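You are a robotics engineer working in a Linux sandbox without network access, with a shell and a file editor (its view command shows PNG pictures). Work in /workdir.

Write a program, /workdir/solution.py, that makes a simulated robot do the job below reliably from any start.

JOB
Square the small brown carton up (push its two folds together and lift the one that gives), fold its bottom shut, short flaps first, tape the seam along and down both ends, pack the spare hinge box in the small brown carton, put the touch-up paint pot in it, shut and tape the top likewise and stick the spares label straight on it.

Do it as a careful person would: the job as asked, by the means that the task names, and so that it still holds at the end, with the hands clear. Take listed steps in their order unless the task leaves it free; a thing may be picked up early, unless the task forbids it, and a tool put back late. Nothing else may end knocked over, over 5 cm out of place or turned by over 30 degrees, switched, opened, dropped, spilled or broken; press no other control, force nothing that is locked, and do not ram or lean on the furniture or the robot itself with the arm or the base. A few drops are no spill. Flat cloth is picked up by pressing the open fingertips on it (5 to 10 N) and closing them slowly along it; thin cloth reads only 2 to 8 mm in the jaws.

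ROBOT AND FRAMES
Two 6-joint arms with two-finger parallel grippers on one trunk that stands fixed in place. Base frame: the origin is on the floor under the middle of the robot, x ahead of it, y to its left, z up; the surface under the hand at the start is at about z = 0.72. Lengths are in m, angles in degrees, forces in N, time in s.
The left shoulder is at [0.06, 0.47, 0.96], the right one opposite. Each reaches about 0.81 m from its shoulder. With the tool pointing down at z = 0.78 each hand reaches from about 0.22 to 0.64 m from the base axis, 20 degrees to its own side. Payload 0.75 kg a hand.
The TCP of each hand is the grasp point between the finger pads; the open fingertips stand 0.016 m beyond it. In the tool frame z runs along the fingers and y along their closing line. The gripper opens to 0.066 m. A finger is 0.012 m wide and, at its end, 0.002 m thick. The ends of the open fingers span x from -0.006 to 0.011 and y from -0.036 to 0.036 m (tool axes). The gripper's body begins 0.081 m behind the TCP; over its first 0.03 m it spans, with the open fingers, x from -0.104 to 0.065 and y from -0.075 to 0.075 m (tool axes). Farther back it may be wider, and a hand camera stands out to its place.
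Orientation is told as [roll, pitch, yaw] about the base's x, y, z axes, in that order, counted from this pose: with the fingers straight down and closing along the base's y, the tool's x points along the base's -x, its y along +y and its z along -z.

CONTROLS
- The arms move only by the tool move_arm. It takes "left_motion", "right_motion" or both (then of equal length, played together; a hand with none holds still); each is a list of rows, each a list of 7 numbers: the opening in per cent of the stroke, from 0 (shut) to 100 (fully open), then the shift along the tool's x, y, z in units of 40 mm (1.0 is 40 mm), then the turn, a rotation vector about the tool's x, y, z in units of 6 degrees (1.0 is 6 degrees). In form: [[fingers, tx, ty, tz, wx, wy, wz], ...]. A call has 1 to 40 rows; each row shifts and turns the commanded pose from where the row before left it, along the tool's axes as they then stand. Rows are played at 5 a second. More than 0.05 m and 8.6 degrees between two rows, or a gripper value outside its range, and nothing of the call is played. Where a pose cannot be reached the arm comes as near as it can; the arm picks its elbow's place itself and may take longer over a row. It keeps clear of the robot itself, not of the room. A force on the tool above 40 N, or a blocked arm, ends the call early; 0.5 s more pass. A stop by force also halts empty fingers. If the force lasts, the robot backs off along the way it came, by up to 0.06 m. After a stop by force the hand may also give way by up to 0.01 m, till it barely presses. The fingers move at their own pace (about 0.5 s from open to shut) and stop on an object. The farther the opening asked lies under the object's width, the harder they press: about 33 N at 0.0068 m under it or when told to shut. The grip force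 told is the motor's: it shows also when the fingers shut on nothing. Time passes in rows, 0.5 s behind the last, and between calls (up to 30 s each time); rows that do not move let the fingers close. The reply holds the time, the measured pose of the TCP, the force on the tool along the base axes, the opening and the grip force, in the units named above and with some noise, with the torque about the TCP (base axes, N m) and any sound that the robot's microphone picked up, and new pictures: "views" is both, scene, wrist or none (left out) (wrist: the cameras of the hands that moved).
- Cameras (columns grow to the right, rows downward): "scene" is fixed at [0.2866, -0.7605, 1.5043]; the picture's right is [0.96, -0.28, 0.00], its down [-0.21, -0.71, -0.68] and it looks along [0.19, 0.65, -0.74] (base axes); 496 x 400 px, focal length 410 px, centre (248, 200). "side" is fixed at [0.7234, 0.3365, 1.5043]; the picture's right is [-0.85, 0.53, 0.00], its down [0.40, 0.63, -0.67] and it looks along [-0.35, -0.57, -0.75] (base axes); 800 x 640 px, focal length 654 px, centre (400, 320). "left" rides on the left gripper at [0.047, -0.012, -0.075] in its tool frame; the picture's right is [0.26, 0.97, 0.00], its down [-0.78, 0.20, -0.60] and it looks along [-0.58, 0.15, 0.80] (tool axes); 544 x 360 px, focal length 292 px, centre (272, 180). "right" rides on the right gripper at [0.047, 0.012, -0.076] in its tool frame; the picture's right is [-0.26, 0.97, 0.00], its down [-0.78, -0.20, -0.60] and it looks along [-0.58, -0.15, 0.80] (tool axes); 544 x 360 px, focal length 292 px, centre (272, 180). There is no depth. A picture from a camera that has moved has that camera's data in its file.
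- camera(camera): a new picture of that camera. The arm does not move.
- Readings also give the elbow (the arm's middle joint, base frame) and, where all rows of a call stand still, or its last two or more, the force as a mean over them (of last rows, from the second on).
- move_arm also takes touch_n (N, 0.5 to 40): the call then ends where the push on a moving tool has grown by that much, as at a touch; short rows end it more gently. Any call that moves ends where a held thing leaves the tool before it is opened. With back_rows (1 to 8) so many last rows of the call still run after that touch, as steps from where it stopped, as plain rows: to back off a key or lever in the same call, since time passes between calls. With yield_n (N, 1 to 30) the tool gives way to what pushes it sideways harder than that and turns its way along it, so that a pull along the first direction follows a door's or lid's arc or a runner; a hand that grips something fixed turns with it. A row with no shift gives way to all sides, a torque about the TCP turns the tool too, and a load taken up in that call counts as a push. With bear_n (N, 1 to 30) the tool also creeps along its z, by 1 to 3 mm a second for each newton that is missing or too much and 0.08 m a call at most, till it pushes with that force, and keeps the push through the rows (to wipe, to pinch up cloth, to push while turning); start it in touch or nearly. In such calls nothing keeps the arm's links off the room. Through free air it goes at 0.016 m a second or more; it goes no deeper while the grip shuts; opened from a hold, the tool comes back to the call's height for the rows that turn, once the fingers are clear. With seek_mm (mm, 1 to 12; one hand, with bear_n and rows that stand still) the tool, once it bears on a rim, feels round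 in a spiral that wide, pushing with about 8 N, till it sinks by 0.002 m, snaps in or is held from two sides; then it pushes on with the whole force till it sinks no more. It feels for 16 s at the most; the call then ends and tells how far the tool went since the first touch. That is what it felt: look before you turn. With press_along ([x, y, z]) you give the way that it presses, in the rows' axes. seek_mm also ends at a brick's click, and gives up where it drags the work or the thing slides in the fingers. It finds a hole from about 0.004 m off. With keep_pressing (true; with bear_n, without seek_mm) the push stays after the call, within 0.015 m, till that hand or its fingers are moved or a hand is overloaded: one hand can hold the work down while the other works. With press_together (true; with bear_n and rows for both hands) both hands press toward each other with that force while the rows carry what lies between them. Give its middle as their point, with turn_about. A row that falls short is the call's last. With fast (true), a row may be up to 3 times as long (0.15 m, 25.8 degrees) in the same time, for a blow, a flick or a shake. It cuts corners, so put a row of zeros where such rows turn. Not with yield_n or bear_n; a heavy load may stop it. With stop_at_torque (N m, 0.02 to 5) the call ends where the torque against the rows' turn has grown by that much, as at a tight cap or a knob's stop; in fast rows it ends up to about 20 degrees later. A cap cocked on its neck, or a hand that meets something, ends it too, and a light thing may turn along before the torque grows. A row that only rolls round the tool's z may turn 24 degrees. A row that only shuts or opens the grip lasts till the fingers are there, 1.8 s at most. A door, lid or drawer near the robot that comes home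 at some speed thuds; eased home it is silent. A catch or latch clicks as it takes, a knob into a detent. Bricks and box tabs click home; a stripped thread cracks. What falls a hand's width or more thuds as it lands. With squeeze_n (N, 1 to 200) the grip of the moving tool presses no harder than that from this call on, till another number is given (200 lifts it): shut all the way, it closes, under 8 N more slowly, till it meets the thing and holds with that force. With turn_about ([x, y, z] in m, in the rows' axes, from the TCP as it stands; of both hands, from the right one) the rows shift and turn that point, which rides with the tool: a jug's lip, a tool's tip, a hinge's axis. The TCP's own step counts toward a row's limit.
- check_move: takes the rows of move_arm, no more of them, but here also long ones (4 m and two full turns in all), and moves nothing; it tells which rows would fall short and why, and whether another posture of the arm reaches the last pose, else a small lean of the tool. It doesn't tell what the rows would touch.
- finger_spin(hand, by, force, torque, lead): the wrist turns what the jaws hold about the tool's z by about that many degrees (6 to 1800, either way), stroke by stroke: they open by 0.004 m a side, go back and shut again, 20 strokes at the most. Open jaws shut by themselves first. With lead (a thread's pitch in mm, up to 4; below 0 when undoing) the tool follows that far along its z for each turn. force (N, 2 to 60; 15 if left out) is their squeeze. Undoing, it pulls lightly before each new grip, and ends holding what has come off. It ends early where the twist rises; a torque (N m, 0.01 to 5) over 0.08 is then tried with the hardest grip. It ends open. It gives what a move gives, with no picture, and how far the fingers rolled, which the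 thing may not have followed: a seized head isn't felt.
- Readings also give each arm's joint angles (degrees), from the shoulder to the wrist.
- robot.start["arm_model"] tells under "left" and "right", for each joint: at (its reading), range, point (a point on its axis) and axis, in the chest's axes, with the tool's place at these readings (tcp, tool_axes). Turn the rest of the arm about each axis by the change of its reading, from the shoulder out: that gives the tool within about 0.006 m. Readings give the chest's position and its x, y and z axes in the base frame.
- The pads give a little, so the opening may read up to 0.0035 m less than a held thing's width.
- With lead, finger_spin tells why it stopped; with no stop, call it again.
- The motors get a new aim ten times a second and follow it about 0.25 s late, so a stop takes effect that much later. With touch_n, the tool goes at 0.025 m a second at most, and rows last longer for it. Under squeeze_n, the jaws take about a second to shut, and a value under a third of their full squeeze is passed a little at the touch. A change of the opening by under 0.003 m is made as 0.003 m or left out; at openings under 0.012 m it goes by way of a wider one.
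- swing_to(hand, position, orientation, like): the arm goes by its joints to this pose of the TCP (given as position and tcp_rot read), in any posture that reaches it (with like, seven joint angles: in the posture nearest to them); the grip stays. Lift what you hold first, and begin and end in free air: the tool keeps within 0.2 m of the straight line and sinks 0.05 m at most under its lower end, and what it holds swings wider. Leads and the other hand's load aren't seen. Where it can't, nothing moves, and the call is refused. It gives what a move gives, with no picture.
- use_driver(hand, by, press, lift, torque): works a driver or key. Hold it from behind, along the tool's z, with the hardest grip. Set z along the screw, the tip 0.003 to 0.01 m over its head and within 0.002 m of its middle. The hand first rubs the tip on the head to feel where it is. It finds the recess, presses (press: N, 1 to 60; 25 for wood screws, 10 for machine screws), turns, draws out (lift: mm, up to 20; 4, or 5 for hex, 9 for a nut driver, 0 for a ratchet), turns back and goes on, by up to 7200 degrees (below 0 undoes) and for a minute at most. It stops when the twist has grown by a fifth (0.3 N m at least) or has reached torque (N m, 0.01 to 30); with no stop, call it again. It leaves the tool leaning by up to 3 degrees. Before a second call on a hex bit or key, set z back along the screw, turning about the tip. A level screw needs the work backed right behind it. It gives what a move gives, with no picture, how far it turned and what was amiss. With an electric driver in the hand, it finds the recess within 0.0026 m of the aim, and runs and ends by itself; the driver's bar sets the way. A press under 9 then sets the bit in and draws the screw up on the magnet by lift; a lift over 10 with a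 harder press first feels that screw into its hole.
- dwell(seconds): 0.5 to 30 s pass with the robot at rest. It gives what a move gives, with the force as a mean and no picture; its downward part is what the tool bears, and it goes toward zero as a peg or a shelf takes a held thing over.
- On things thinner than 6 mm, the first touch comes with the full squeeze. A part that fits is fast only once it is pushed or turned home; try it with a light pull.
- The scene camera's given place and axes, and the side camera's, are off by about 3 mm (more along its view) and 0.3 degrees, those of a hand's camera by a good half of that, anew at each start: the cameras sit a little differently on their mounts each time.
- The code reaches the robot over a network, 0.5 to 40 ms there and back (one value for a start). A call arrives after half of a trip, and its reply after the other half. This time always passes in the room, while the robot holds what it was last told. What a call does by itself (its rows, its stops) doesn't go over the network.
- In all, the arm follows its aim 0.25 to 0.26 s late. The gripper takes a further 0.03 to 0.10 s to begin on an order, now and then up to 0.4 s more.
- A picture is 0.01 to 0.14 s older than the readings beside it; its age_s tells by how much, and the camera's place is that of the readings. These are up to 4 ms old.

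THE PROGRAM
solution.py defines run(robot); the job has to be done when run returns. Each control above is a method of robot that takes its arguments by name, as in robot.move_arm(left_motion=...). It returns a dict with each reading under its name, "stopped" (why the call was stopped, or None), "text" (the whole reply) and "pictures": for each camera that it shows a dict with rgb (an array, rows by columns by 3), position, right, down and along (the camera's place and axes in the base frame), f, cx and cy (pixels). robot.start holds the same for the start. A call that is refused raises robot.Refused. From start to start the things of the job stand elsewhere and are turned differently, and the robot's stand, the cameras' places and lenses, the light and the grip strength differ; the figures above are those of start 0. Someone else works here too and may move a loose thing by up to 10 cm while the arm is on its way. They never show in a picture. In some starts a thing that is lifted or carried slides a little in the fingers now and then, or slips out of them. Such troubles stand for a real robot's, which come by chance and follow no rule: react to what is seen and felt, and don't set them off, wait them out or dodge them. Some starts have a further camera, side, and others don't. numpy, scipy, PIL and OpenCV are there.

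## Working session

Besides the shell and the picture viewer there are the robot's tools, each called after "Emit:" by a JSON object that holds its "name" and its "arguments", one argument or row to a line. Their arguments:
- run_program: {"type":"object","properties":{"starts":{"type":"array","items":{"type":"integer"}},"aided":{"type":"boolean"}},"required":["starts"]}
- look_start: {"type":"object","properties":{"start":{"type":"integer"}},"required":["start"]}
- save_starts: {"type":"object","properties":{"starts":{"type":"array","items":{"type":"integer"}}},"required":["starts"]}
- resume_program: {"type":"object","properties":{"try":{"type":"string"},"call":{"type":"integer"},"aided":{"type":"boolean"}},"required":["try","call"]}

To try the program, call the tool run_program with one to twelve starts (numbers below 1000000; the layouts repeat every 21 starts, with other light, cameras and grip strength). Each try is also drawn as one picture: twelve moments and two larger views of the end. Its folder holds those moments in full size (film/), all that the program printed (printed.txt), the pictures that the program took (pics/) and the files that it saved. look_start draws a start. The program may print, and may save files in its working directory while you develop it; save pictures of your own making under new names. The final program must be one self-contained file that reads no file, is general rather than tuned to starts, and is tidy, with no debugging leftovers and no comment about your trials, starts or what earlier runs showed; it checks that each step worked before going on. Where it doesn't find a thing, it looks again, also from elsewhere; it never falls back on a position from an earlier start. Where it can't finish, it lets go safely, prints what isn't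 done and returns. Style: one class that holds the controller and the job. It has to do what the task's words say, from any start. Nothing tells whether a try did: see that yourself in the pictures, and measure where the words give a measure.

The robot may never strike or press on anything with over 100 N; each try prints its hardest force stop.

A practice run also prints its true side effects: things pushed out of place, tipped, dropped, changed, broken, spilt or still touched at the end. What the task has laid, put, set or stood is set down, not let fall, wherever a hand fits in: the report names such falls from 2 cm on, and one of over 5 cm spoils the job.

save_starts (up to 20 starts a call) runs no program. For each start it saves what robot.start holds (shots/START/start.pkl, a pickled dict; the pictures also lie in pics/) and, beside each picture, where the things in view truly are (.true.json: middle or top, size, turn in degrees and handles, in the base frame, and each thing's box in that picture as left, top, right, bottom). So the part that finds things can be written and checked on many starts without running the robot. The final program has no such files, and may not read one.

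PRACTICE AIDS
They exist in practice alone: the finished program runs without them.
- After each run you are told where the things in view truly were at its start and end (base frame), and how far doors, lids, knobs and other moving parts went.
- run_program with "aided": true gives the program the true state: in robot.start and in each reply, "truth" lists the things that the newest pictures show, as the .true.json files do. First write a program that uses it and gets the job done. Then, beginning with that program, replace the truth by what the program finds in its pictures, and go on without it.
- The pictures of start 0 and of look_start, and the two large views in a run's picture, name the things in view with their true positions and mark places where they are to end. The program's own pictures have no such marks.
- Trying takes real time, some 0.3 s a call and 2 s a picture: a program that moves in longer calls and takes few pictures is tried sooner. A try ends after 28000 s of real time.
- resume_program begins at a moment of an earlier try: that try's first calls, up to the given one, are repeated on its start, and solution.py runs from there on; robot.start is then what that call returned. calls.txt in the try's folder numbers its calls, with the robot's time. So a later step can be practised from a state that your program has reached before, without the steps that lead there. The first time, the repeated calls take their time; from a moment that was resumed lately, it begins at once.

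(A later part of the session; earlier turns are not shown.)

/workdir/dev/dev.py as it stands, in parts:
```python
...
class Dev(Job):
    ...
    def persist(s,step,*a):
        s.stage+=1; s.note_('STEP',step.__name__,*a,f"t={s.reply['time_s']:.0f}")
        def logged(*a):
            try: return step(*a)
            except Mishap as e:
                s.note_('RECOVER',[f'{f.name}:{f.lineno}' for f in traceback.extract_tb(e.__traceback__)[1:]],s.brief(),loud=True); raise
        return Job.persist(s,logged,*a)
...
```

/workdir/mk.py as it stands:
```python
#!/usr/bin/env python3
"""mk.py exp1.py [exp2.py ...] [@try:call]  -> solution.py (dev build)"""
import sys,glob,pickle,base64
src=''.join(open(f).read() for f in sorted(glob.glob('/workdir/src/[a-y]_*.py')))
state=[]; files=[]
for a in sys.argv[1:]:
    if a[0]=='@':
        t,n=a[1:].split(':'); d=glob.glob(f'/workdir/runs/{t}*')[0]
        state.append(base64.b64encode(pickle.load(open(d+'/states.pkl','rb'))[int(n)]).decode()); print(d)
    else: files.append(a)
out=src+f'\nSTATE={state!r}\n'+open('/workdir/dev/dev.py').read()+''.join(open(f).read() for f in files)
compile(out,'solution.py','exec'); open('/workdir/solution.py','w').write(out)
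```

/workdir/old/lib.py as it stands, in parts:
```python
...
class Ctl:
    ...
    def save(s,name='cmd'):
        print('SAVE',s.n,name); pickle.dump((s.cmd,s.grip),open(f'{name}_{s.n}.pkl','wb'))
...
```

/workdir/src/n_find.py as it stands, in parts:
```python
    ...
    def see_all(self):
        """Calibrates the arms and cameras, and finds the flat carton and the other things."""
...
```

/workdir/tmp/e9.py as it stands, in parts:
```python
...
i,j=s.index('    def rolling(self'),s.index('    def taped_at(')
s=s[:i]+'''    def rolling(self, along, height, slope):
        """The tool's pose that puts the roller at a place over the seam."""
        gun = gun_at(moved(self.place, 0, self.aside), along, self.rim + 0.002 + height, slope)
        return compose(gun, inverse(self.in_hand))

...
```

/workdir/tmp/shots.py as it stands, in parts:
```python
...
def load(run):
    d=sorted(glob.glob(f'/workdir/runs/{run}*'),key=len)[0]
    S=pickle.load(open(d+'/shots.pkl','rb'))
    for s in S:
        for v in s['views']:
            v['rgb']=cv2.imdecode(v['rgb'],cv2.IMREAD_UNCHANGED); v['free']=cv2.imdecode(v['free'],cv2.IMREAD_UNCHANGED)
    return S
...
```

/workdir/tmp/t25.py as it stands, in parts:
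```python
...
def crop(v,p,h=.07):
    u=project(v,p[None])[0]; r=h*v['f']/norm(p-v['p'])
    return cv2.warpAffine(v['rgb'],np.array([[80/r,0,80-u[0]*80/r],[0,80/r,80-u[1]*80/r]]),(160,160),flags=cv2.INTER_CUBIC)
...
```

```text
truly, at the start (base frame, m): small brown carton middle [0.42, -0.015, 0.722], turned -85.0 degrees; spare hinge box middle [0.453, -0.429, 0.741], turned -104.0 degrees; small brown carton inside top [0.375, -0.019, 0.808], turned -85.0 degrees; touch-up paint pot middle [0.56, -0.414, 0.748], turned -125.0 degrees; spares label middle [0.587, 0.168, 0.795], turned -119.0 degrees; small brown carton back wall middle [0.436, -0.184, 0.732], turned to 178.0 degrees (shut 90.0, open 0.0); small brown carton back bottom flap middle [0.342, -0.192, 0.732], turned to 0.0 degrees (shut 90.0, open 0.0); small brown carton left bottom flap middle [0.327, 0.012, 0.729], turned to 0.0 degrees (shut 90.0, open 0.0); small brown carton back top flap middle [0.529, -0.175, 0.732], turned to 0.0 degrees (shut 90.0, open 0.0); small brown carton left wall middle [0.416, 0.02, 0.729], turned to 2.0 degrees (shut 90.0, open 0.0); small brown carton front bottom flap middle [0.326, -0.023, 0.722], turned to 0.0 degrees (shut 90.0, open 0.0); small brown carton left top flap middle [0.506, 0.029, 0.729], turned to 0.0 degrees (shut 90.0, open 0.0); small brown carton front top flap middle [0.513, -0.006, 0.722], turned to 0.0 degrees (shut 90.0, open 0.0); red tape gun middle [0.434, -0.557, 0.749], turned -1.0 degrees; label feeder middle [0.61, 0.155, 0.757], turned -119.0 degrees; carton leaflet middle [0.799, -0.185, 0.853], turned -92.0 degrees
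truly, at the end (base frame, m): small brown carton middle [0.347, -0.159, 0.772], turned 146.0 degrees; spare hinge box middle [0.374, -0.117, 0.744], turned -125.0 degrees; small brown carton inside top [0.395, -0.087, 0.728], turned 146.0 degrees; touch-up paint pot middle [0.419, -0.052, 0.751], turned -113.0 degrees; spares label middle [0.412, -0.048, 0.825], turned -123.0 degrees; small brown carton front top flap middle [0.371, -0.123, 0.823], turned to 90.2 degrees (shut 90.0, open 0.0); small brown carton left top flap middle [0.457, -0.13, 0.818], turned to 91.9 degrees (shut 90.0, open 0.0); red tape gun middle [0.437, -0.555, 0.749], turned -1.0 degrees
truly, parts that move: small brown carton back wall turns from 90 (shut) to 0 (open) degrees: 178 at the start, 45 to 178 on the way, 92.2 at the end; small brown carton back bottom flap turns from 90 (shut) to 0 (open) degrees: 0 at the start, -1 to 90.3 on the way, 90 at the end; small brown carton left bottom flap turns from 90 (shut) to 0 (open) degrees: 0 at the start, 0 to 160.7 on the way, 93.6 at the end; small brown carton back top flap turns from 90 (shut) to 0 (open) degrees: 0 at the start, -1.1 to 90.4 on the way, 90.3 at the end; small brown carton left wall turns from 90 (shut) to 0 (open) degrees: 2 at the start, 2 to 135 on the way, 87.8 at the end; small brown carton front bottom flap turns from 90 (shut) to 0 (open) degrees: 0 at the start, -2.8 to 90.4 on the way, 90 at the end; small brown carton left top flap turns from 90 (shut) to 0 (open) degrees: 0 at the start, -0.7 to 154.1 on the way, 91.9 at the end; small brown carton front top flap turns from 90 (shut) to 0 (open) degrees: 0 at the start, -0.5 to 90.3 on the way, 90.2 at the end
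The carton is packed, taped and labelled.

start 50012: the program ran to its end; ended at 1166 s after 618 calls; force stops 0; side effects: none; picture: runs/098_start50012/film.png
truly, at the start (base frame, m): small brown carton middle [0.448, -0.113, 0.722], turned -83.0 degrees; spare hinge box middle [0.4, -0.456, 0.741], turned -5.0 degrees; small brown carton inside top [0.404, -0.118, 0.808], turned -83.0 degrees; touch-up paint pot middle [0.512, -0.449, 0.748], turned -113.0 degrees; spares label middle [0.528, 0.122, 0.795], turned -101.0 degrees; small brown carton left bottom flap middle [0.355, -0.088, 0.729], turned to 0.0 degrees (shut 90.0, open 0.0); small brown carton back bottom flap middle [0.374, -0.292, 0.732], turned to 0.0 degrees (shut 90.0, open 0.0); small brown carton front bottom flap middle [0.355, -0.123, 0.722], turned to 0.0 degrees (shut 90.0, open 0.0); small brown carton back wall middle [0.468, -0.282, 0.732], turned to 178.0 degrees (shut 90.0, open 0.0); small brown carton left wall middle [0.444, -0.078, 0.729], turned to 2.0 degrees (shut 90.0, open 0.0); small brown carton back top flap middle [0.561, -0.271, 0.732], turned to 0.0 degrees (shut 90.0, open 0.0); red tape gun middle [0.471, -0.62, 0.749], turned -4.0 degrees; small brown carton left top flap middle [0.534, -0.068, 0.729], turned to 0.0 degrees (shut 90.0, open 0.0); small brown carton front top flap middle [0.542, -0.102, 0.722], turned to 0.0 degrees (shut 90.0, open 0.0); label feeder middle [0.554, 0.117, 0.757], turned -101.0 degrees; carton leaflet middle [0.71, -0.291, 0.853], turned -81.0 degrees
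truly, at the end (base frame, m): small brown carton middle [0.341, -0.169, 0.772], turned 146.0 degrees; spare hinge box middle [0.367, -0.128, 0.744], turned -124.0 degrees; small brown carton inside top [0.39, -0.098, 0.728], turned 146.0 degrees; touch-up paint pot middle [0.411, -0.062, 0.751], turned -101.0 degrees; spares label middle [0.413, -0.062, 0.825], turned -124.0 degrees; small brown carton front top flap middle [0.365, -0.133, 0.823], turned to 90.2 degrees (shut 90.0, open 0.0); small brown carton left top flap middle [0.451, -0.141, 0.818], turned to 91.4 degrees (shut 90.0, open 0.0)
truly, parts that move: small brown carton left bottom flap turns from 90 (shut) to 0 (open) degrees: 0 at the start, -0.4 to 160.9 on the way, 93.7 at the end; small brown carton back bottom flap turns from 90 (shut) to 0 (open) degrees: 0 at the start, -1.9 to 90.6 on the way, 90 at the end; small brown carton front bottom flap turns from 90 (shut) to 0 (open) degrees: 0 at the start, -3.4 to 90.6 on the way, 90 at the end; small brown carton back wall turns from 90 (shut) to 0 (open) degrees: 178 at the start, 45 to 178 on the way, 92.2 at the end; small brown carton left wall turns from 90 (shut) to 0 (open) degrees: 2 at the start, 2 to 135 on the way, 87.8 at the end; small brown carton back top flap turns from 90 (shut) to 0 (open) degrees: 0 at the start, -1 to 90.4 on the way, 90.4 at the end; small brown carton left top flap turns from 90 (shut) to 0 (open) degrees: 0 at the start, -0.2 to 155.6 on the way, 91.4 at the end; small brown carton front top flap turns from 90 (shut) to 0 (open) degrees: 0 at the start, -0.6 to 90.3 on the way, 90.2 at the end
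Mishap: the box has slipped out of the fingers.
The carton is packed, taped and labelled.

start 50013: the program ran to its end; ended at 1115 s after 595 calls; force stops 0; side effects: none; picture: runs/098_start50013/film.png
truly, at the start (base frame, m): small brown carton middle [0.41, -0.105, 0.722], turned -90.0 degrees; spare hinge box middle [0.433, -0.463, 0.741], turned -132.0 degrees; small brown carton inside top [0.365, -0.105, 0.808], turned -90.0 degrees; touch-up paint pot middle [0.54, -0.46, 0.748], turned -90.0 degrees; spares label middle [0.494, 0.11, 0.795], turned -90.0 degrees; small brown carton left bottom flap middle [0.32, -0.07, 0.729], turned to 0.0 degrees (shut 90.0, open 0.0); small brown carton left wall middle [0.41, -0.07, 0.729], turned to 2.0 degrees (shut 90.0, open 0.0); label feeder middle [0.52, 0.11, 0.757], turned -90.0 degrees; small brown carton back bottom flap middle [0.316, -0.275, 0.732], turned to 0.0 degrees (shut 90.0, open 0.0); small brown carton right bottom flap middle [0.32, -0.31, 0.725], turned to -0.0 degrees (shut 90.0, open 0.0); small brown carton front bottom flap middle [0.316, -0.105, 0.722], turned to 0.0 degrees (shut 90.0, open 0.0); small brown carton back wall middle [0.41, -0.275, 0.732], turned to 178.0 degrees (shut 90.0, open 0.0); small brown carton left top flap middle [0.5, -0.07, 0.729], turned to 0.0 degrees (shut 90.0, open 0.0); small brown carton right wall middle [0.41, -0.31, 0.725], turned to 2.0 degrees (shut 90.0, open 0.0); small brown carton front top flap middle [0.504, -0.105, 0.722], turned to 0.0 degrees (shut 90.0, open 0.0); small brown carton back top flap middle [0.504, -0.275, 0.732], turned to 0.0 degrees (shut 90.0, open 0.0)
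truly, at the end (base frame, m): small brown carton middle [0.338, -0.164, 0.772], turned 146.0 degrees; spare hinge box middle [0.365, -0.12, 0.744], turned -124.0 degrees; small brown carton inside top [0.386, -0.092, 0.728], turned 146.0 degrees; touch-up paint pot middle [0.406, -0.056, 0.751], turned -79.0 degrees; spares label middle [0.406, -0.059, 0.825], turned -123.0 degrees; small brown carton front top flap middle [0.362, -0.128, 0.823], turned to 90.2 degrees (shut 90.0, open 0.0); small brown carton left top flap middle [0.449, -0.135, 0.817], turned to 93.3 degrees (shut 90.0, open 0.0)
truly, parts that move: small brown carton left bottom flap turns from 90 (shut) to 0 (open) degrees: 0 at the start, -0.1 to 160.4 on the way, 91.5 at the end; small brown carton left wall turns from 90 (shut) to 0 (open) degrees: 2 at the start, 2 to 135 on the way, 88 at the end; small brown carton back bottom flap turns from 90 (shut) to 0 (open) degrees: 0 at the start, -2.4 to 90.4 on the way, 90 at the end; small brown carton right bottom flap turns from 90 (shut) to 0 (open) degrees: -0 at the start, -0.3 to 160.2 on the way, 90 at the end; small brown carton front bottom flap turns from 90 (shut) to 0 (open) degrees: 0 at the start, -5.2 to 90.5 on the way, 90 at the end; small brown carton back wall turns from 90 (shut) to 0 (open) degrees: 178 at the start, 45 to 178 on the way, 92 at the end; small brown carton left top flap turns from 90 (shut) to 0 (open) degrees: 0 at the start, -0.1 to 155.6 on the way, 93.3 at the end; small brown carton right wall turns from 90 (shut) to 0 (open) degrees: 2 at the start, 2 to 135 on the way, 88 at the end
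The carton is packed, taped and labelled.

start 50014: the program ran to its end; ended at 1038 s after 541 calls; force stops 0; side effects: none; picture: runs/098_start50014/film.png
truly, at the start (base frame, m): small brown carton middle [0.414, -0.039, 0.722], turned -83.0 degrees; spare hinge box middle [0.497, -0.391, 0.741], turned 3.0 degrees; small brown carton inside top [0.37, -0.044, 0.808], turned -83.0 degrees; touch-up paint pot middle [0.593, -0.397, 0.748], turned -92.0 degrees; spares label middle [0.573, 0.148, 0.795], turned -103.0 degrees; small brown carton back wall middle [0.435, -0.207, 0.732], turned to 178.0 degrees (shut 90.0, open 0.0); small brown carton right wall middle [0.439, -0.242, 0.725], turned to 2.0 degrees (shut 90.0, open 0.0); small brown carton right bottom flap middle [0.35, -0.253, 0.725], turned to -0.0 degrees (shut 90.0, open 0.0); small brown carton back bottom flap middle [0.342, -0.219, 0.732], turned to 0.0 degrees (shut 90.0, open 0.0); small brown carton right top flap middle [0.529, -0.231, 0.725], turned to -0.0 degrees (shut 90.0, open 0.0); small brown carton back top flap middle [0.528, -0.196, 0.732], turned to 0.0 degrees (shut 90.0, open 0.0); small brown carton left bottom flap middle [0.32, -0.015, 0.729], turned to 0.0 degrees (shut 90.0, open 0.0); small brown carton left wall middle [0.41, -0.004, 0.729], turned to 2.0 degrees (shut 90.0, open 0.0); small brown carton front bottom flap middle [0.321, -0.05, 0.722], turned to 0.0 degrees (shut 90.0, open 0.0); small brown carton left top flap middle [0.499, 0.007, 0.729], turned to 0.0 degrees (shut 90.0, open 0.0); red tape gun middle [0.464, -0.519, 0.749], turned -2.0 degrees
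truly, at the end (base frame, m): small brown carton middle [0.343, -0.163, 0.772], turned 146.0 degrees; spare hinge box middle [0.364, -0.123, 0.744], turned -123.0 degrees; small brown carton inside top [0.39, -0.091, 0.728], turned 146.0 degrees; touch-up paint pot middle [0.412, -0.054, 0.751], turned -80.0 degrees; spares label middle [0.411, -0.054, 0.825], turned -124.0 degrees; small brown carton front top flap middle [0.366, -0.127, 0.823], turned to 90.2 degrees (shut 90.0, open 0.0); small brown carton left top flap middle [0.453, -0.134, 0.818], turned to 91.1 degrees (shut 90.0, open 0.0); red tape gun middle [0.465, -0.52, 0.749], turned -2.0 degrees
truly, parts that move: small brown carton back wall turns from 90 (shut) to 0 (open) degrees: 178 at the start, 45 to 178 on the way, 92.2 at the end; small brown carton right wall turns from 90 (shut) to 0 (open) degrees: 2 at the start, 2 to 135 on the way, 87.8 at the end; small brown carton right bottom flap turns from 90 (shut) to 0 (open) degrees: -0 at the start, -0 to 158.8 on the way, 89.7 at the end; small brown carton back bottom flap turns from 90 (shut) to 0 (open) degrees: 0 at the start, -0.1 to 90.6 on the way, 90 at the end; small brown carton right top flap turns from 90 (shut) to 0 (open) degrees: -0 at the start, -0 to 157.3 on the way, 95.9 at the end; small brown carton back top flap turns from 90 (shut) to 0 (open) degrees: 0 at the start, -0.8 to 90.4 on the way, 90.4 at the end; small brown carton left bottom flap turns from 90 (shut) to 0 (open) degrees: 0 at the start, 0 to 160.7 on the way, 94.1 at the end; small brown carton left wall turns from 90 (shut) to 0 (open) degrees: 2 at the start, 2 to 135 on the way, 87.8 at the end
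The carton is packed, taped and labelled.

start 50015: the program ran to its end; ended at 1072 s after 563 calls; force stops 0; side effects: none; picture: runs/098_start50015/film.png
truly, at the start (base frame, m): small brown carton middle [0.41, -0.105, 0.722], turned -90.0 degrees; spare hinge box middle [0.418, -0.447, 0.741], turned 26.0 degrees; small brown carton inside top [0.365, -0.105, 0.808], turned -90.0 degrees; touch-up paint pot middle [0.54, -0.46, 0.748], turned -90.0 degrees; spares label middle [0.494, 0.11, 0.795], turned -90.0 degrees; small brown carton left bottom flap middle [0.32, -0.07, 0.729], turned to 0.0 degrees (shut 90.0, open 0.0); small brown carton left wall middle [0.41, -0.07, 0.729], turned to 2.0 degrees (shut 90.0, open 0.0); label feeder middle [0.52, 0.11, 0.757], turned -90.0 degrees; small brown carton front bottom flap middle [0.316, -0.105, 0.722], turned to 0.0 degrees (shut 90.0, open 0.0); small brown carton left top flap middle [0.5, -0.07, 0.729], turned to 0.0 degrees (shut 90.0, open 0.0); small brown carton right wall middle [0.41, -0.31, 0.725], turned to 2.0 degrees (shut 90.0, open 0.0); small brown carton back wall middle [0.41, -0.275, 0.732], turned to 178.0 degrees (shut 90.0, open 0.0); small brown carton right top flap middle [0.5, -0.31, 0.725], turned to -0.0 degrees (shut 90.0, open 0.0); small brown carton back top flap middle [0.504, -0.275, 0.732], turned to 0.0 degrees (shut 90.0, open 0.0); small brown carton front top flap middle [0.504, -0.105, 0.722], turned to 0.0 degrees (shut 90.0, open 0.0); small brown carton right bottom flap middle [0.32, -0.31, 0.725], turned to -0.0 degrees (shut 90.0, open 0.0)
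truly, at the end (base frame, m): small brown carton middle [0.341, -0.164, 0.772], turned 146.0 degrees; spare hinge box middle [0.364, -0.122, 0.744], turned -125.0 degrees; small brown carton inside top [0.39, -0.093, 0.728], turned 146.0 degrees; touch-up paint pot middle [0.412, -0.061, 0.751], turned -79.0 degrees; spares label middle [0.412, -0.062, 0.825], turned -125.0 degrees
truly, parts that move: small brown carton left bottom flap turns from 90 (shut) to 0 (open) degrees: 0 at the start, 0 to 160.5 on the way, 93.6 at the end; small brown carton left wall turns from 90 (shut) to 0 (open) degrees: 2 at the start, 2 to 135 on the way, 87.8 at the end; small brown carton front bottom flap turns from 90 (shut) to 0 (open) degrees: 0 at the start, -1.3 to 90.5 on the way, 90 at the end; small brown carton left top flap turns from 90 (shut) to 0 (open) degrees: 0 at the start, -0.9 to 154.7 on the way, 91.1 at the end; small brown carton right wall turns from 90 (shut) to 0 (open) degrees: 2 at the start, 2 to 135 on the way, 87.8 at the end; small brown carton back wall turns from 90 (shut) to 0 (open) degrees: 178 at the start, 45 to 178 on the way, 92.2 at the end; small brown carton right top flap turns from 90 (shut) to 0 (open) degrees: -0 at the start, -0 to 157.6 on the way, 94.4 at the end; small brown carton back top flap turns from 90 (shut) to 0 (open) degrees: 0 at the start, -1.2 to 90.4 on the way, 90.4 at the end
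Mishap: the gun has slipped out of the fingers.
The carton is packed, taped and labelled.
```

```bash
cd /workdir; cmp solution.py old/final_098.py && echo same; ls runs/098_start50005 runs/098_start50005/film; cat tmp/tails.py; for s in 50005 50009 50015; do echo == $s; cat runs/098_start$s/printed.txt; done
```

```text
same
runs/098_start50005:
calls.txt
film
film.png
pics
printed.txt
solution.py

runs/098_start50005/film:
00_0s.png
01_72s.png
02_150s.png
03_230s.png
04_335s.png
05_552s.png
06_673s.png
07_788s.png
08_870s.png
09_971s.png
10_1151s.png
11_1163s.png
#!/usr/bin/env python3
"""tails.py run [n ...] : rectified near wall / top / far wall at each tape check"""
exec(open('/workdir/tmp/P.py').read())
import re,glob
def rect(v,origin,ex,ey,w,h,res=.001):
    u,vv=np.meshgrid(np.arange(w),np.arange(h))
    P=origin+u[...,None]*ex*res+vv[...,None]*ey*res
    px=project(v,P.reshape(-1,3)).reshape(h,w,2).astype(np.float32)
    return cv2.remap(v['rgb'],px,None,cv2.INTER_LINEAR)
rows=[]
for run in sys.argv[1:]:
    run,*ns=run.split(':')
    d=sorted(glob.glob(f'/workdir/runs/{run}*'),key=len)[0]
    checks={}
    for l in open(d+'/trace.txt'):
        m=re.match(r'#(\d+) tape (\S+) (\S+)',l)
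        if m: checks.setdefault(int(m[1]),[]).append(m[3])
    for s in load(d.split('/')[-1]):
        if s['kind']=='carton' and s['n'] in checks and len(checks[s['n']])==12 and (not ns or str(s['n']) in ns):
            t=true_carton(s['T']); pl,rim=t['place'],t['rim']; a,b=axes(pl); ims=[]
            for origin,ex,ey,w,h,nrm in ((at(pl,-LONG/2-CARD,.06,rim+.01),-b,-Z,120,110,-a),(at(pl,-.135,.055,rim+.003),a,-b,270,110,Z),(at(pl,LONG/2+CARD,-.06,rim+.01),b,-Z,120,110,a)):
                c=origin+ex*w/2000+ey*h/2000
                v=max(s['views'],key=lambda v:nrm@unit(v['p']-c)/norm(v['p']-c))
                ims.append(rect(v,origin,ex,ey,w,h))
            im=np.hstack(ims); im=np.clip(im*(150/np.percentile(im,80)),0,255).astype(np.uint8)
            cv2.putText(im,f"{run[4:]} #{s['n']} "+' '.join(checks[s['n']][i] for i in (0,10,11)),(125,12),0,.4,(255,255,255),1)
            rows.append(im)
if len(rows)%2: rows.append(rows[0]*0)
im=np.vstack([np.hstack(rows[i:i+2]) for i in range(0,len(rows),2)])
from PIL import Image
Image.fromarray(cv2.resize(im,None,fx=1.4,fy=1.4,interpolation=cv2.INTER_CUBIC)).save('/workdir/tmp/m.png')
== 50005
Mishap: a pose is out of reach.
Mishap: a pose is out of reach.
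The carton is packed, taped and labelled.
== 50009
Mishap: the gun has slipped out of the fingers.
The carton is packed, taped and labelled.
== 50015
Mishap: the gun has slipped out of the fingers.
The carton is packed, taped and labelled.
```

View /workdir/runs/098_start50005/film.png

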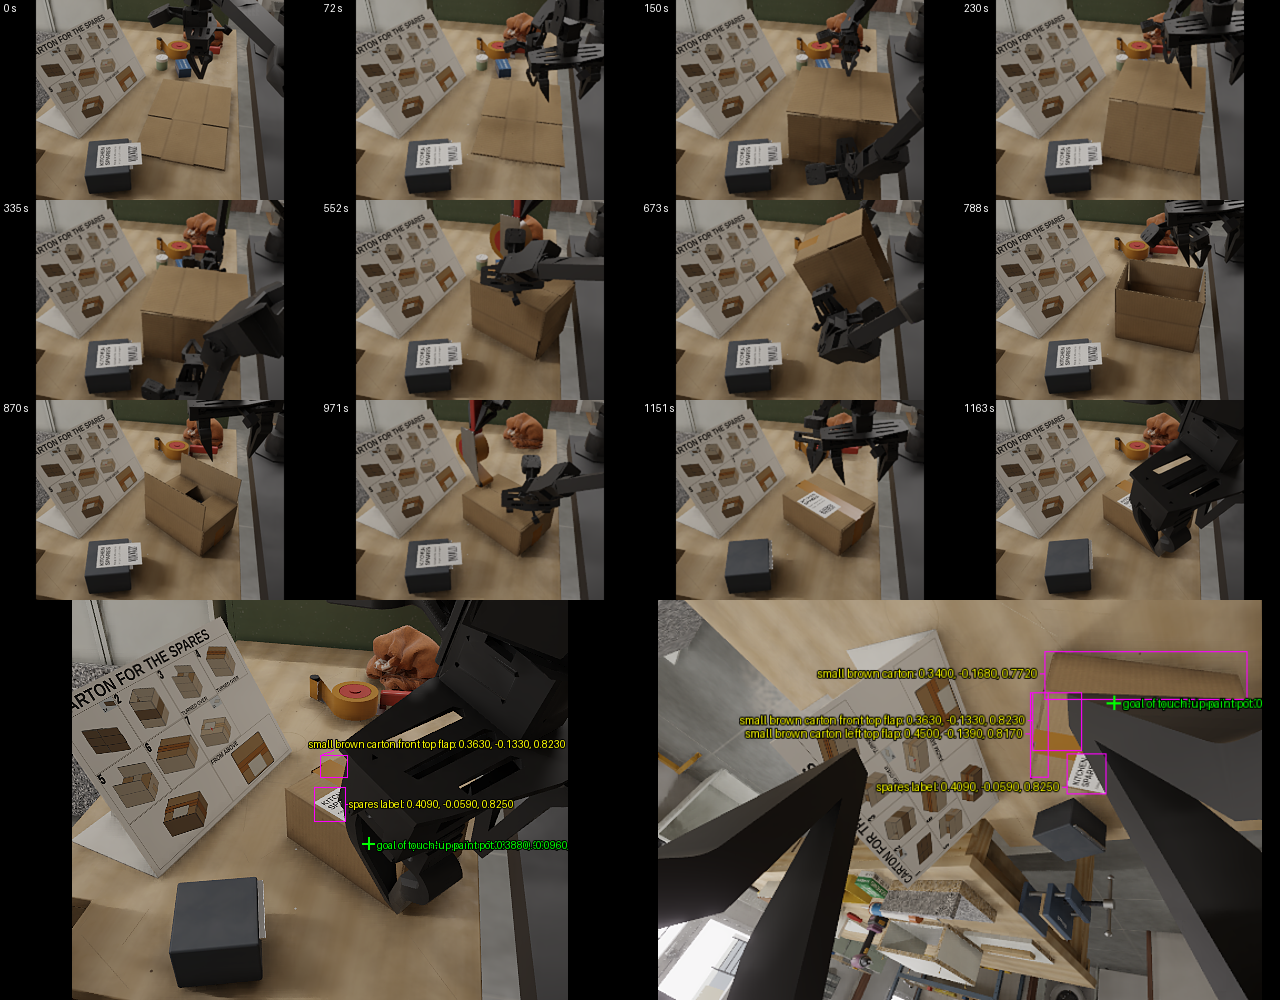

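```bash
cd /workdir && cat > tmp/ends.py <<'EOF'
"""ends.py RUN : the last views of the carton in each try of a run"""
import glob,sys,os,numpy as np,json
from PIL import Image,ImageDraw
tiles=[]
for d in sorted(glob.glob(f'runs/{sys.argv[1]}_*')):
    ims=[]
    for cam in('left','right'):
        f=sorted(glob.glob(d+f'/pics/*_{cam}.png'))[-1]; j=json.load(open(f[:-3]+'json')); im=Image.open(f).convert('RGB')
        v=np.array([.39,-.092,.80])-j['position']; z=v@j['along']; u,w=j['cx']+j['f']*(v@j['right'])/z,j['cy']+j['f']*(v@j['down'])/z
        ims.append(im.crop((int(u-125),int(w-105),int(u+125),int(w+105))))
    t=Image.new('RGB',(500,210)); t.paste(ims[0],(0,0)); t.paste(ims[1],(250,0)); ImageDraw.Draw(t).text((4,2),d.split('start')[1],fill=(255,255,0)); tiles.append(t)
out=Image.new('RGB',(1500,210*((len(tiles)+2)//3)))
for k,t in enumerate(tiles): out.paste(t,(500*(k%3),210*(k//3)))
out.save('tmp/m.png')
EOF
python3 tmp/ends.py 098; python3 - <<'EOF'
from PIL import Image
a,b=[Image.open(f'/workdir/runs/098_start{s}/film.png').crop((0,0,1280,600)) for s in (50009,50015)]
o=Image.new('RGB',(1280,1200)); o.paste(a,(0,0)); o.paste(b,(0,600)); o.save('/workdir/tmp/m2.png')
EOF
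```

```text
(no output)
```

View /workdir/tmp/m.png

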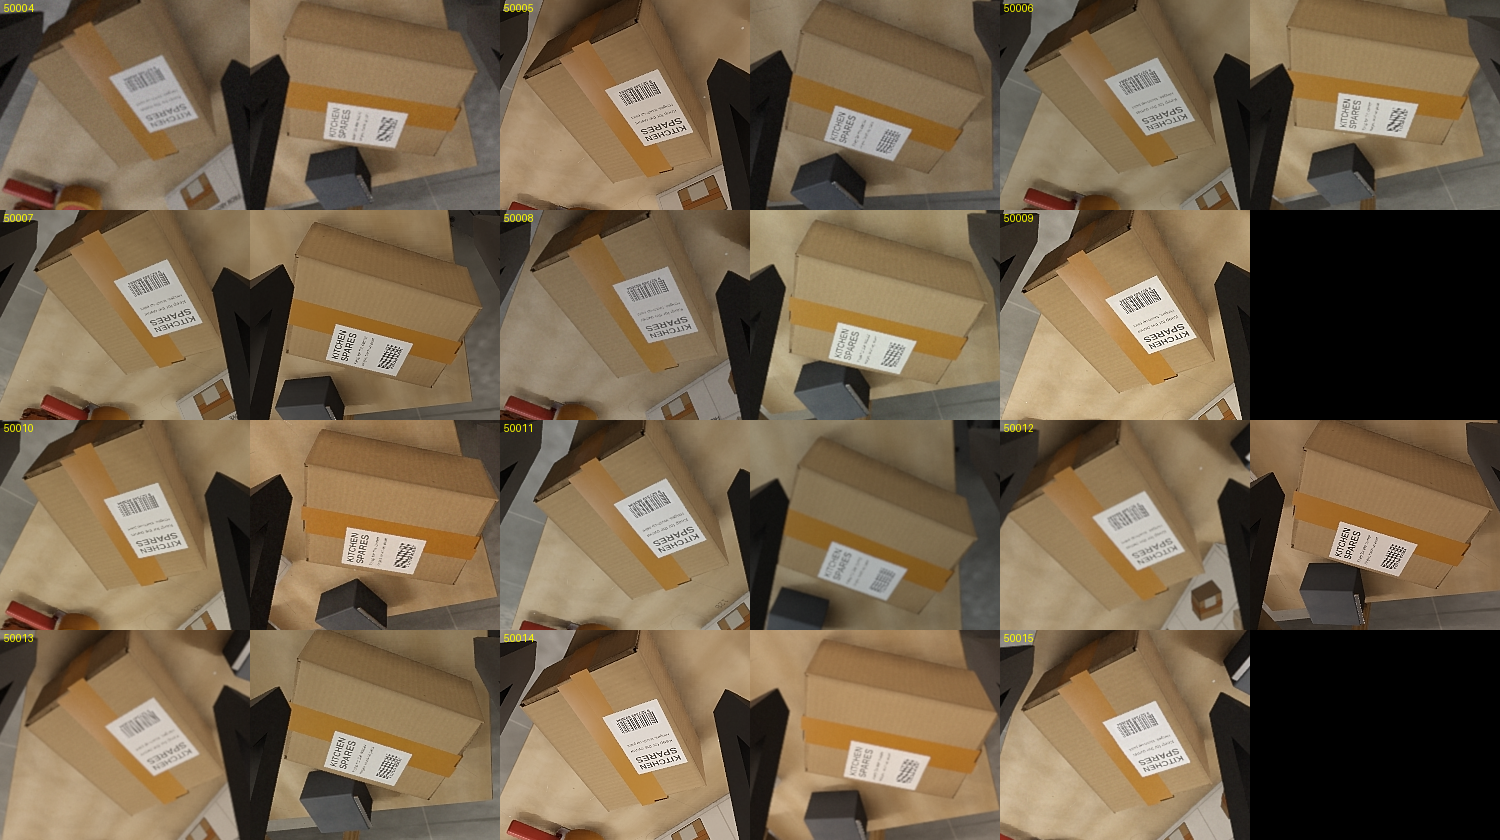

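View /workdir/tmp/m2.png

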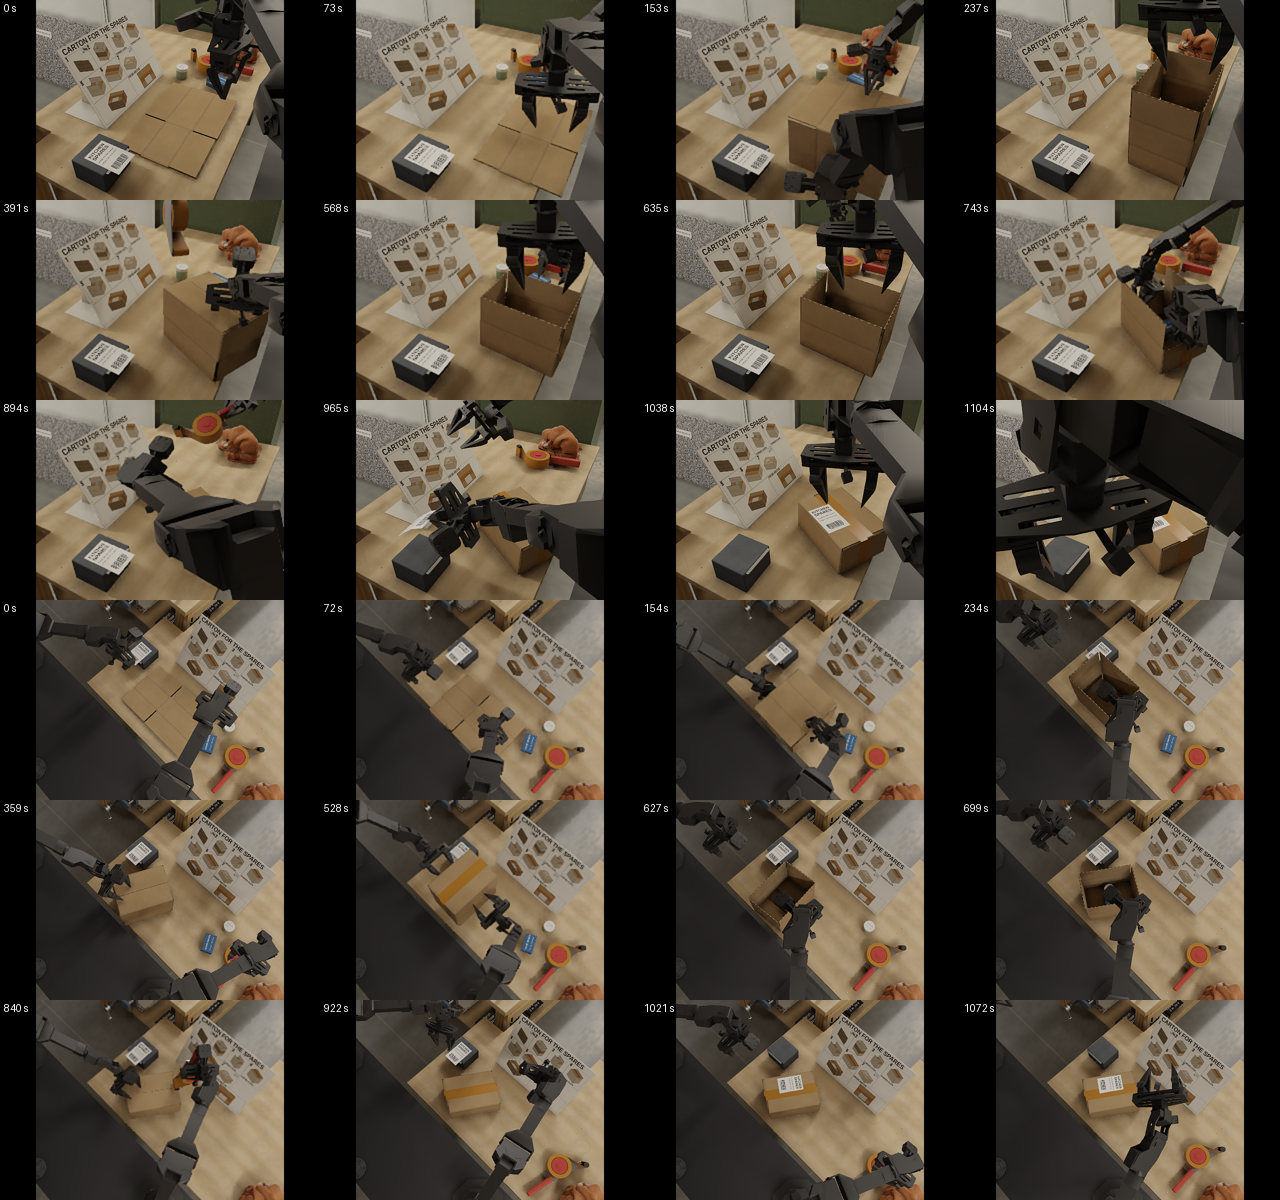

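```bash
cd /workdir && cat > dev/e61.py <<'EOF'
def experiment(c):
    c.see_all(); c.persist(c.square_up); c.persist(c.stand_up)
EOF
./mk.py dev/e61.py
```

```text
(no output)
```

Emit:
{"name": "run_program", "arguments": {
  "starts": [50005],
  "aided": true
}}

```text
start 50005: the program ran to its end; ended at 362 s after 177 calls; force stops 0; side effects: none; picture: runs/099_start50005/film.png
truly, at the start (base frame, m): small brown carton middle [0.385, -0.038, 0.722], turned -92.0 degrees; spare hinge box middle [0.443, -0.416, 0.741], turned 110.0 degrees; small brown carton inside top [0.34, -0.036, 0.808], turned -92.0 degrees; touch-up paint pot middle [0.538, -0.431, 0.748], turned -97.0 degrees; spares label middle [0.533, 0.148, 0.795], turned -72.0 degrees; small brown carton back wall middle [0.378, -0.208, 0.732], turned to 178.0 degrees (shut 90.0, open 0.0); small brown carton back bottom flap middle [0.285, -0.204, 0.732], turned to 0.0 degrees (shut 90.0, open 0.0); small brown carton back top flap middle [0.472, -0.211, 0.732], turned to 0.0 degrees (shut 90.0, open 0.0); small brown carton left wall middle [0.386, -0.003, 0.729], turned to 2.0 degrees (shut 90.0, open 0.0); small brown carton left bottom flap middle [0.296, 0.001, 0.729], turned to 0.0 degrees (shut 90.0, open 0.0); small brown carton front bottom flap middle [0.291, -0.034, 0.722], turned to 0.0 degrees (shut 90.0, open 0.0); small brown carton left top flap middle [0.476, -0.006, 0.729], turned to 0.0 degrees (shut 90.0, open 0.0); small brown carton front top flap middle [0.478, -0.041, 0.722], turned to 0.0 degrees (shut 90.0, open 0.0); label feeder middle [0.558, 0.156, 0.757], turned -72.0 degrees; red tape gun middle [0.445, -0.571, 0.749], turned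 3.0 degrees; carton leaflet middle [0.739, -0.175, 0.853], turned -106.0 degrees
truly, at the end (base frame, m): small brown carton middle [0.269, -0.07, 0.856], turned -90.0 degrees; spare hinge box middle [0.443, -0.416, 0.741], turned 110.0 degrees; small brown carton inside top [0.356, -0.07, 0.901], turned -90.0 degrees; touch-up paint pot middle [0.538, -0.431, 0.748], turned -97.0 degrees; spares label middle [0.533, 0.148, 0.795], turned -72.0 degrees; small brown carton left bottom flap middle [0.356, 0.051, 0.946], turned to 0.3 degrees (shut 90.0, open 0.0); small brown carton right bottom flap middle [0.355, -0.192, 0.946], turned to 0.0 degrees (shut 90.0, open 0.0); small brown carton front bottom flap middle [0.269, -0.07, 0.95], turned to 0.1 degrees (shut 90.0, open 0.0); small brown carton left wall middle [0.356, 0.052, 0.856], turned to 89.6 degrees (shut 90.0, open 0.0); small brown carton right wall middle [0.356, -0.192, 0.856], turned to 89.6 degrees (shut 90.0, open 0.0); small brown carton back bottom flap middle [0.443, -0.071, 0.95], turned to 0.0 degrees (shut 90.0, open 0.0); small brown carton back wall middle [0.443, -0.071, 0.856], turned to 90.4 degrees (shut 90.0, open 0.0); small brown carton left top flap middle [0.356, 0.051, 0.767], turned to 1.1 degrees (shut 90.0, open 0.0); small brown carton right top flap middle [0.355, -0.192, 0.767], turned to -0.0 degrees (shut 90.0, open 0.0); small brown carton front top flap middle [0.269, -0.07, 0.763], turned to 0.6 degrees (shut 90.0, open 0.0)
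truly, parts that move: small brown carton back wall turns from 90 (shut) to 0 (open) degrees: 178 at the start, 45 to 178 on the way, 90.4 at the end; small brown carton back bottom flap turns from 90 (shut) to 0 (open) degrees: 0 at the start, 0 to 0 on the way, 0 at the end; small brown carton back top flap turns from 90 (shut) to 0 (open) degrees: 0 at the start, 0 to 0.3 on the way, 0.3 at the end; small brown carton left wall turns from 90 (shut) to 0 (open) degrees: 2 at the start, 2 to 135 on the way, 89.6 at the end; small brown carton left bottom flap turns from 90 (shut) to 0 (open) degrees: 0 at the start, 0 to 0.3 on the way, 0.3 at the end; small brown carton front bottom flap turns from 90 (shut) to 0 (open) degrees: 0 at the start, 0 to 0.2 on the way, 0.1 at the end; small brown carton left top flap turns from 90 (shut) to 0 (open) degrees: 0 at the start, 0 to 14.3 on the way, 1.1 at the end; small brown carton front top flap turns from 90 (shut) to 0 (open) degrees: 0 at the start, 0 to 0.9 on the way, 0.6 at the end
#25 all [-1 -1 0] box[2 0 1] feeder[0 2 0] gun[3 0 1] leaflet[2 1 0] pot[1 0 0]
#80 RECOVER ['square_up:1535', 'bend_square:1519', 'move:1009', 'by_lines:939'] C[343 -101 722] -90 t0 w90
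Mishap: a pose is out of reach.
#109 RECOVER ['square_up:1535', 'bend_square:1519', 'move:1009', 'by_lines:939'] C[352 -125 722] -92 t0 w90
Mishap: a pose is out of reach.
#120 see recover:2280 [373 -9 -6] 35 off [29 32 -6] q [11 30] err [-2 -2 0] 35 []
```

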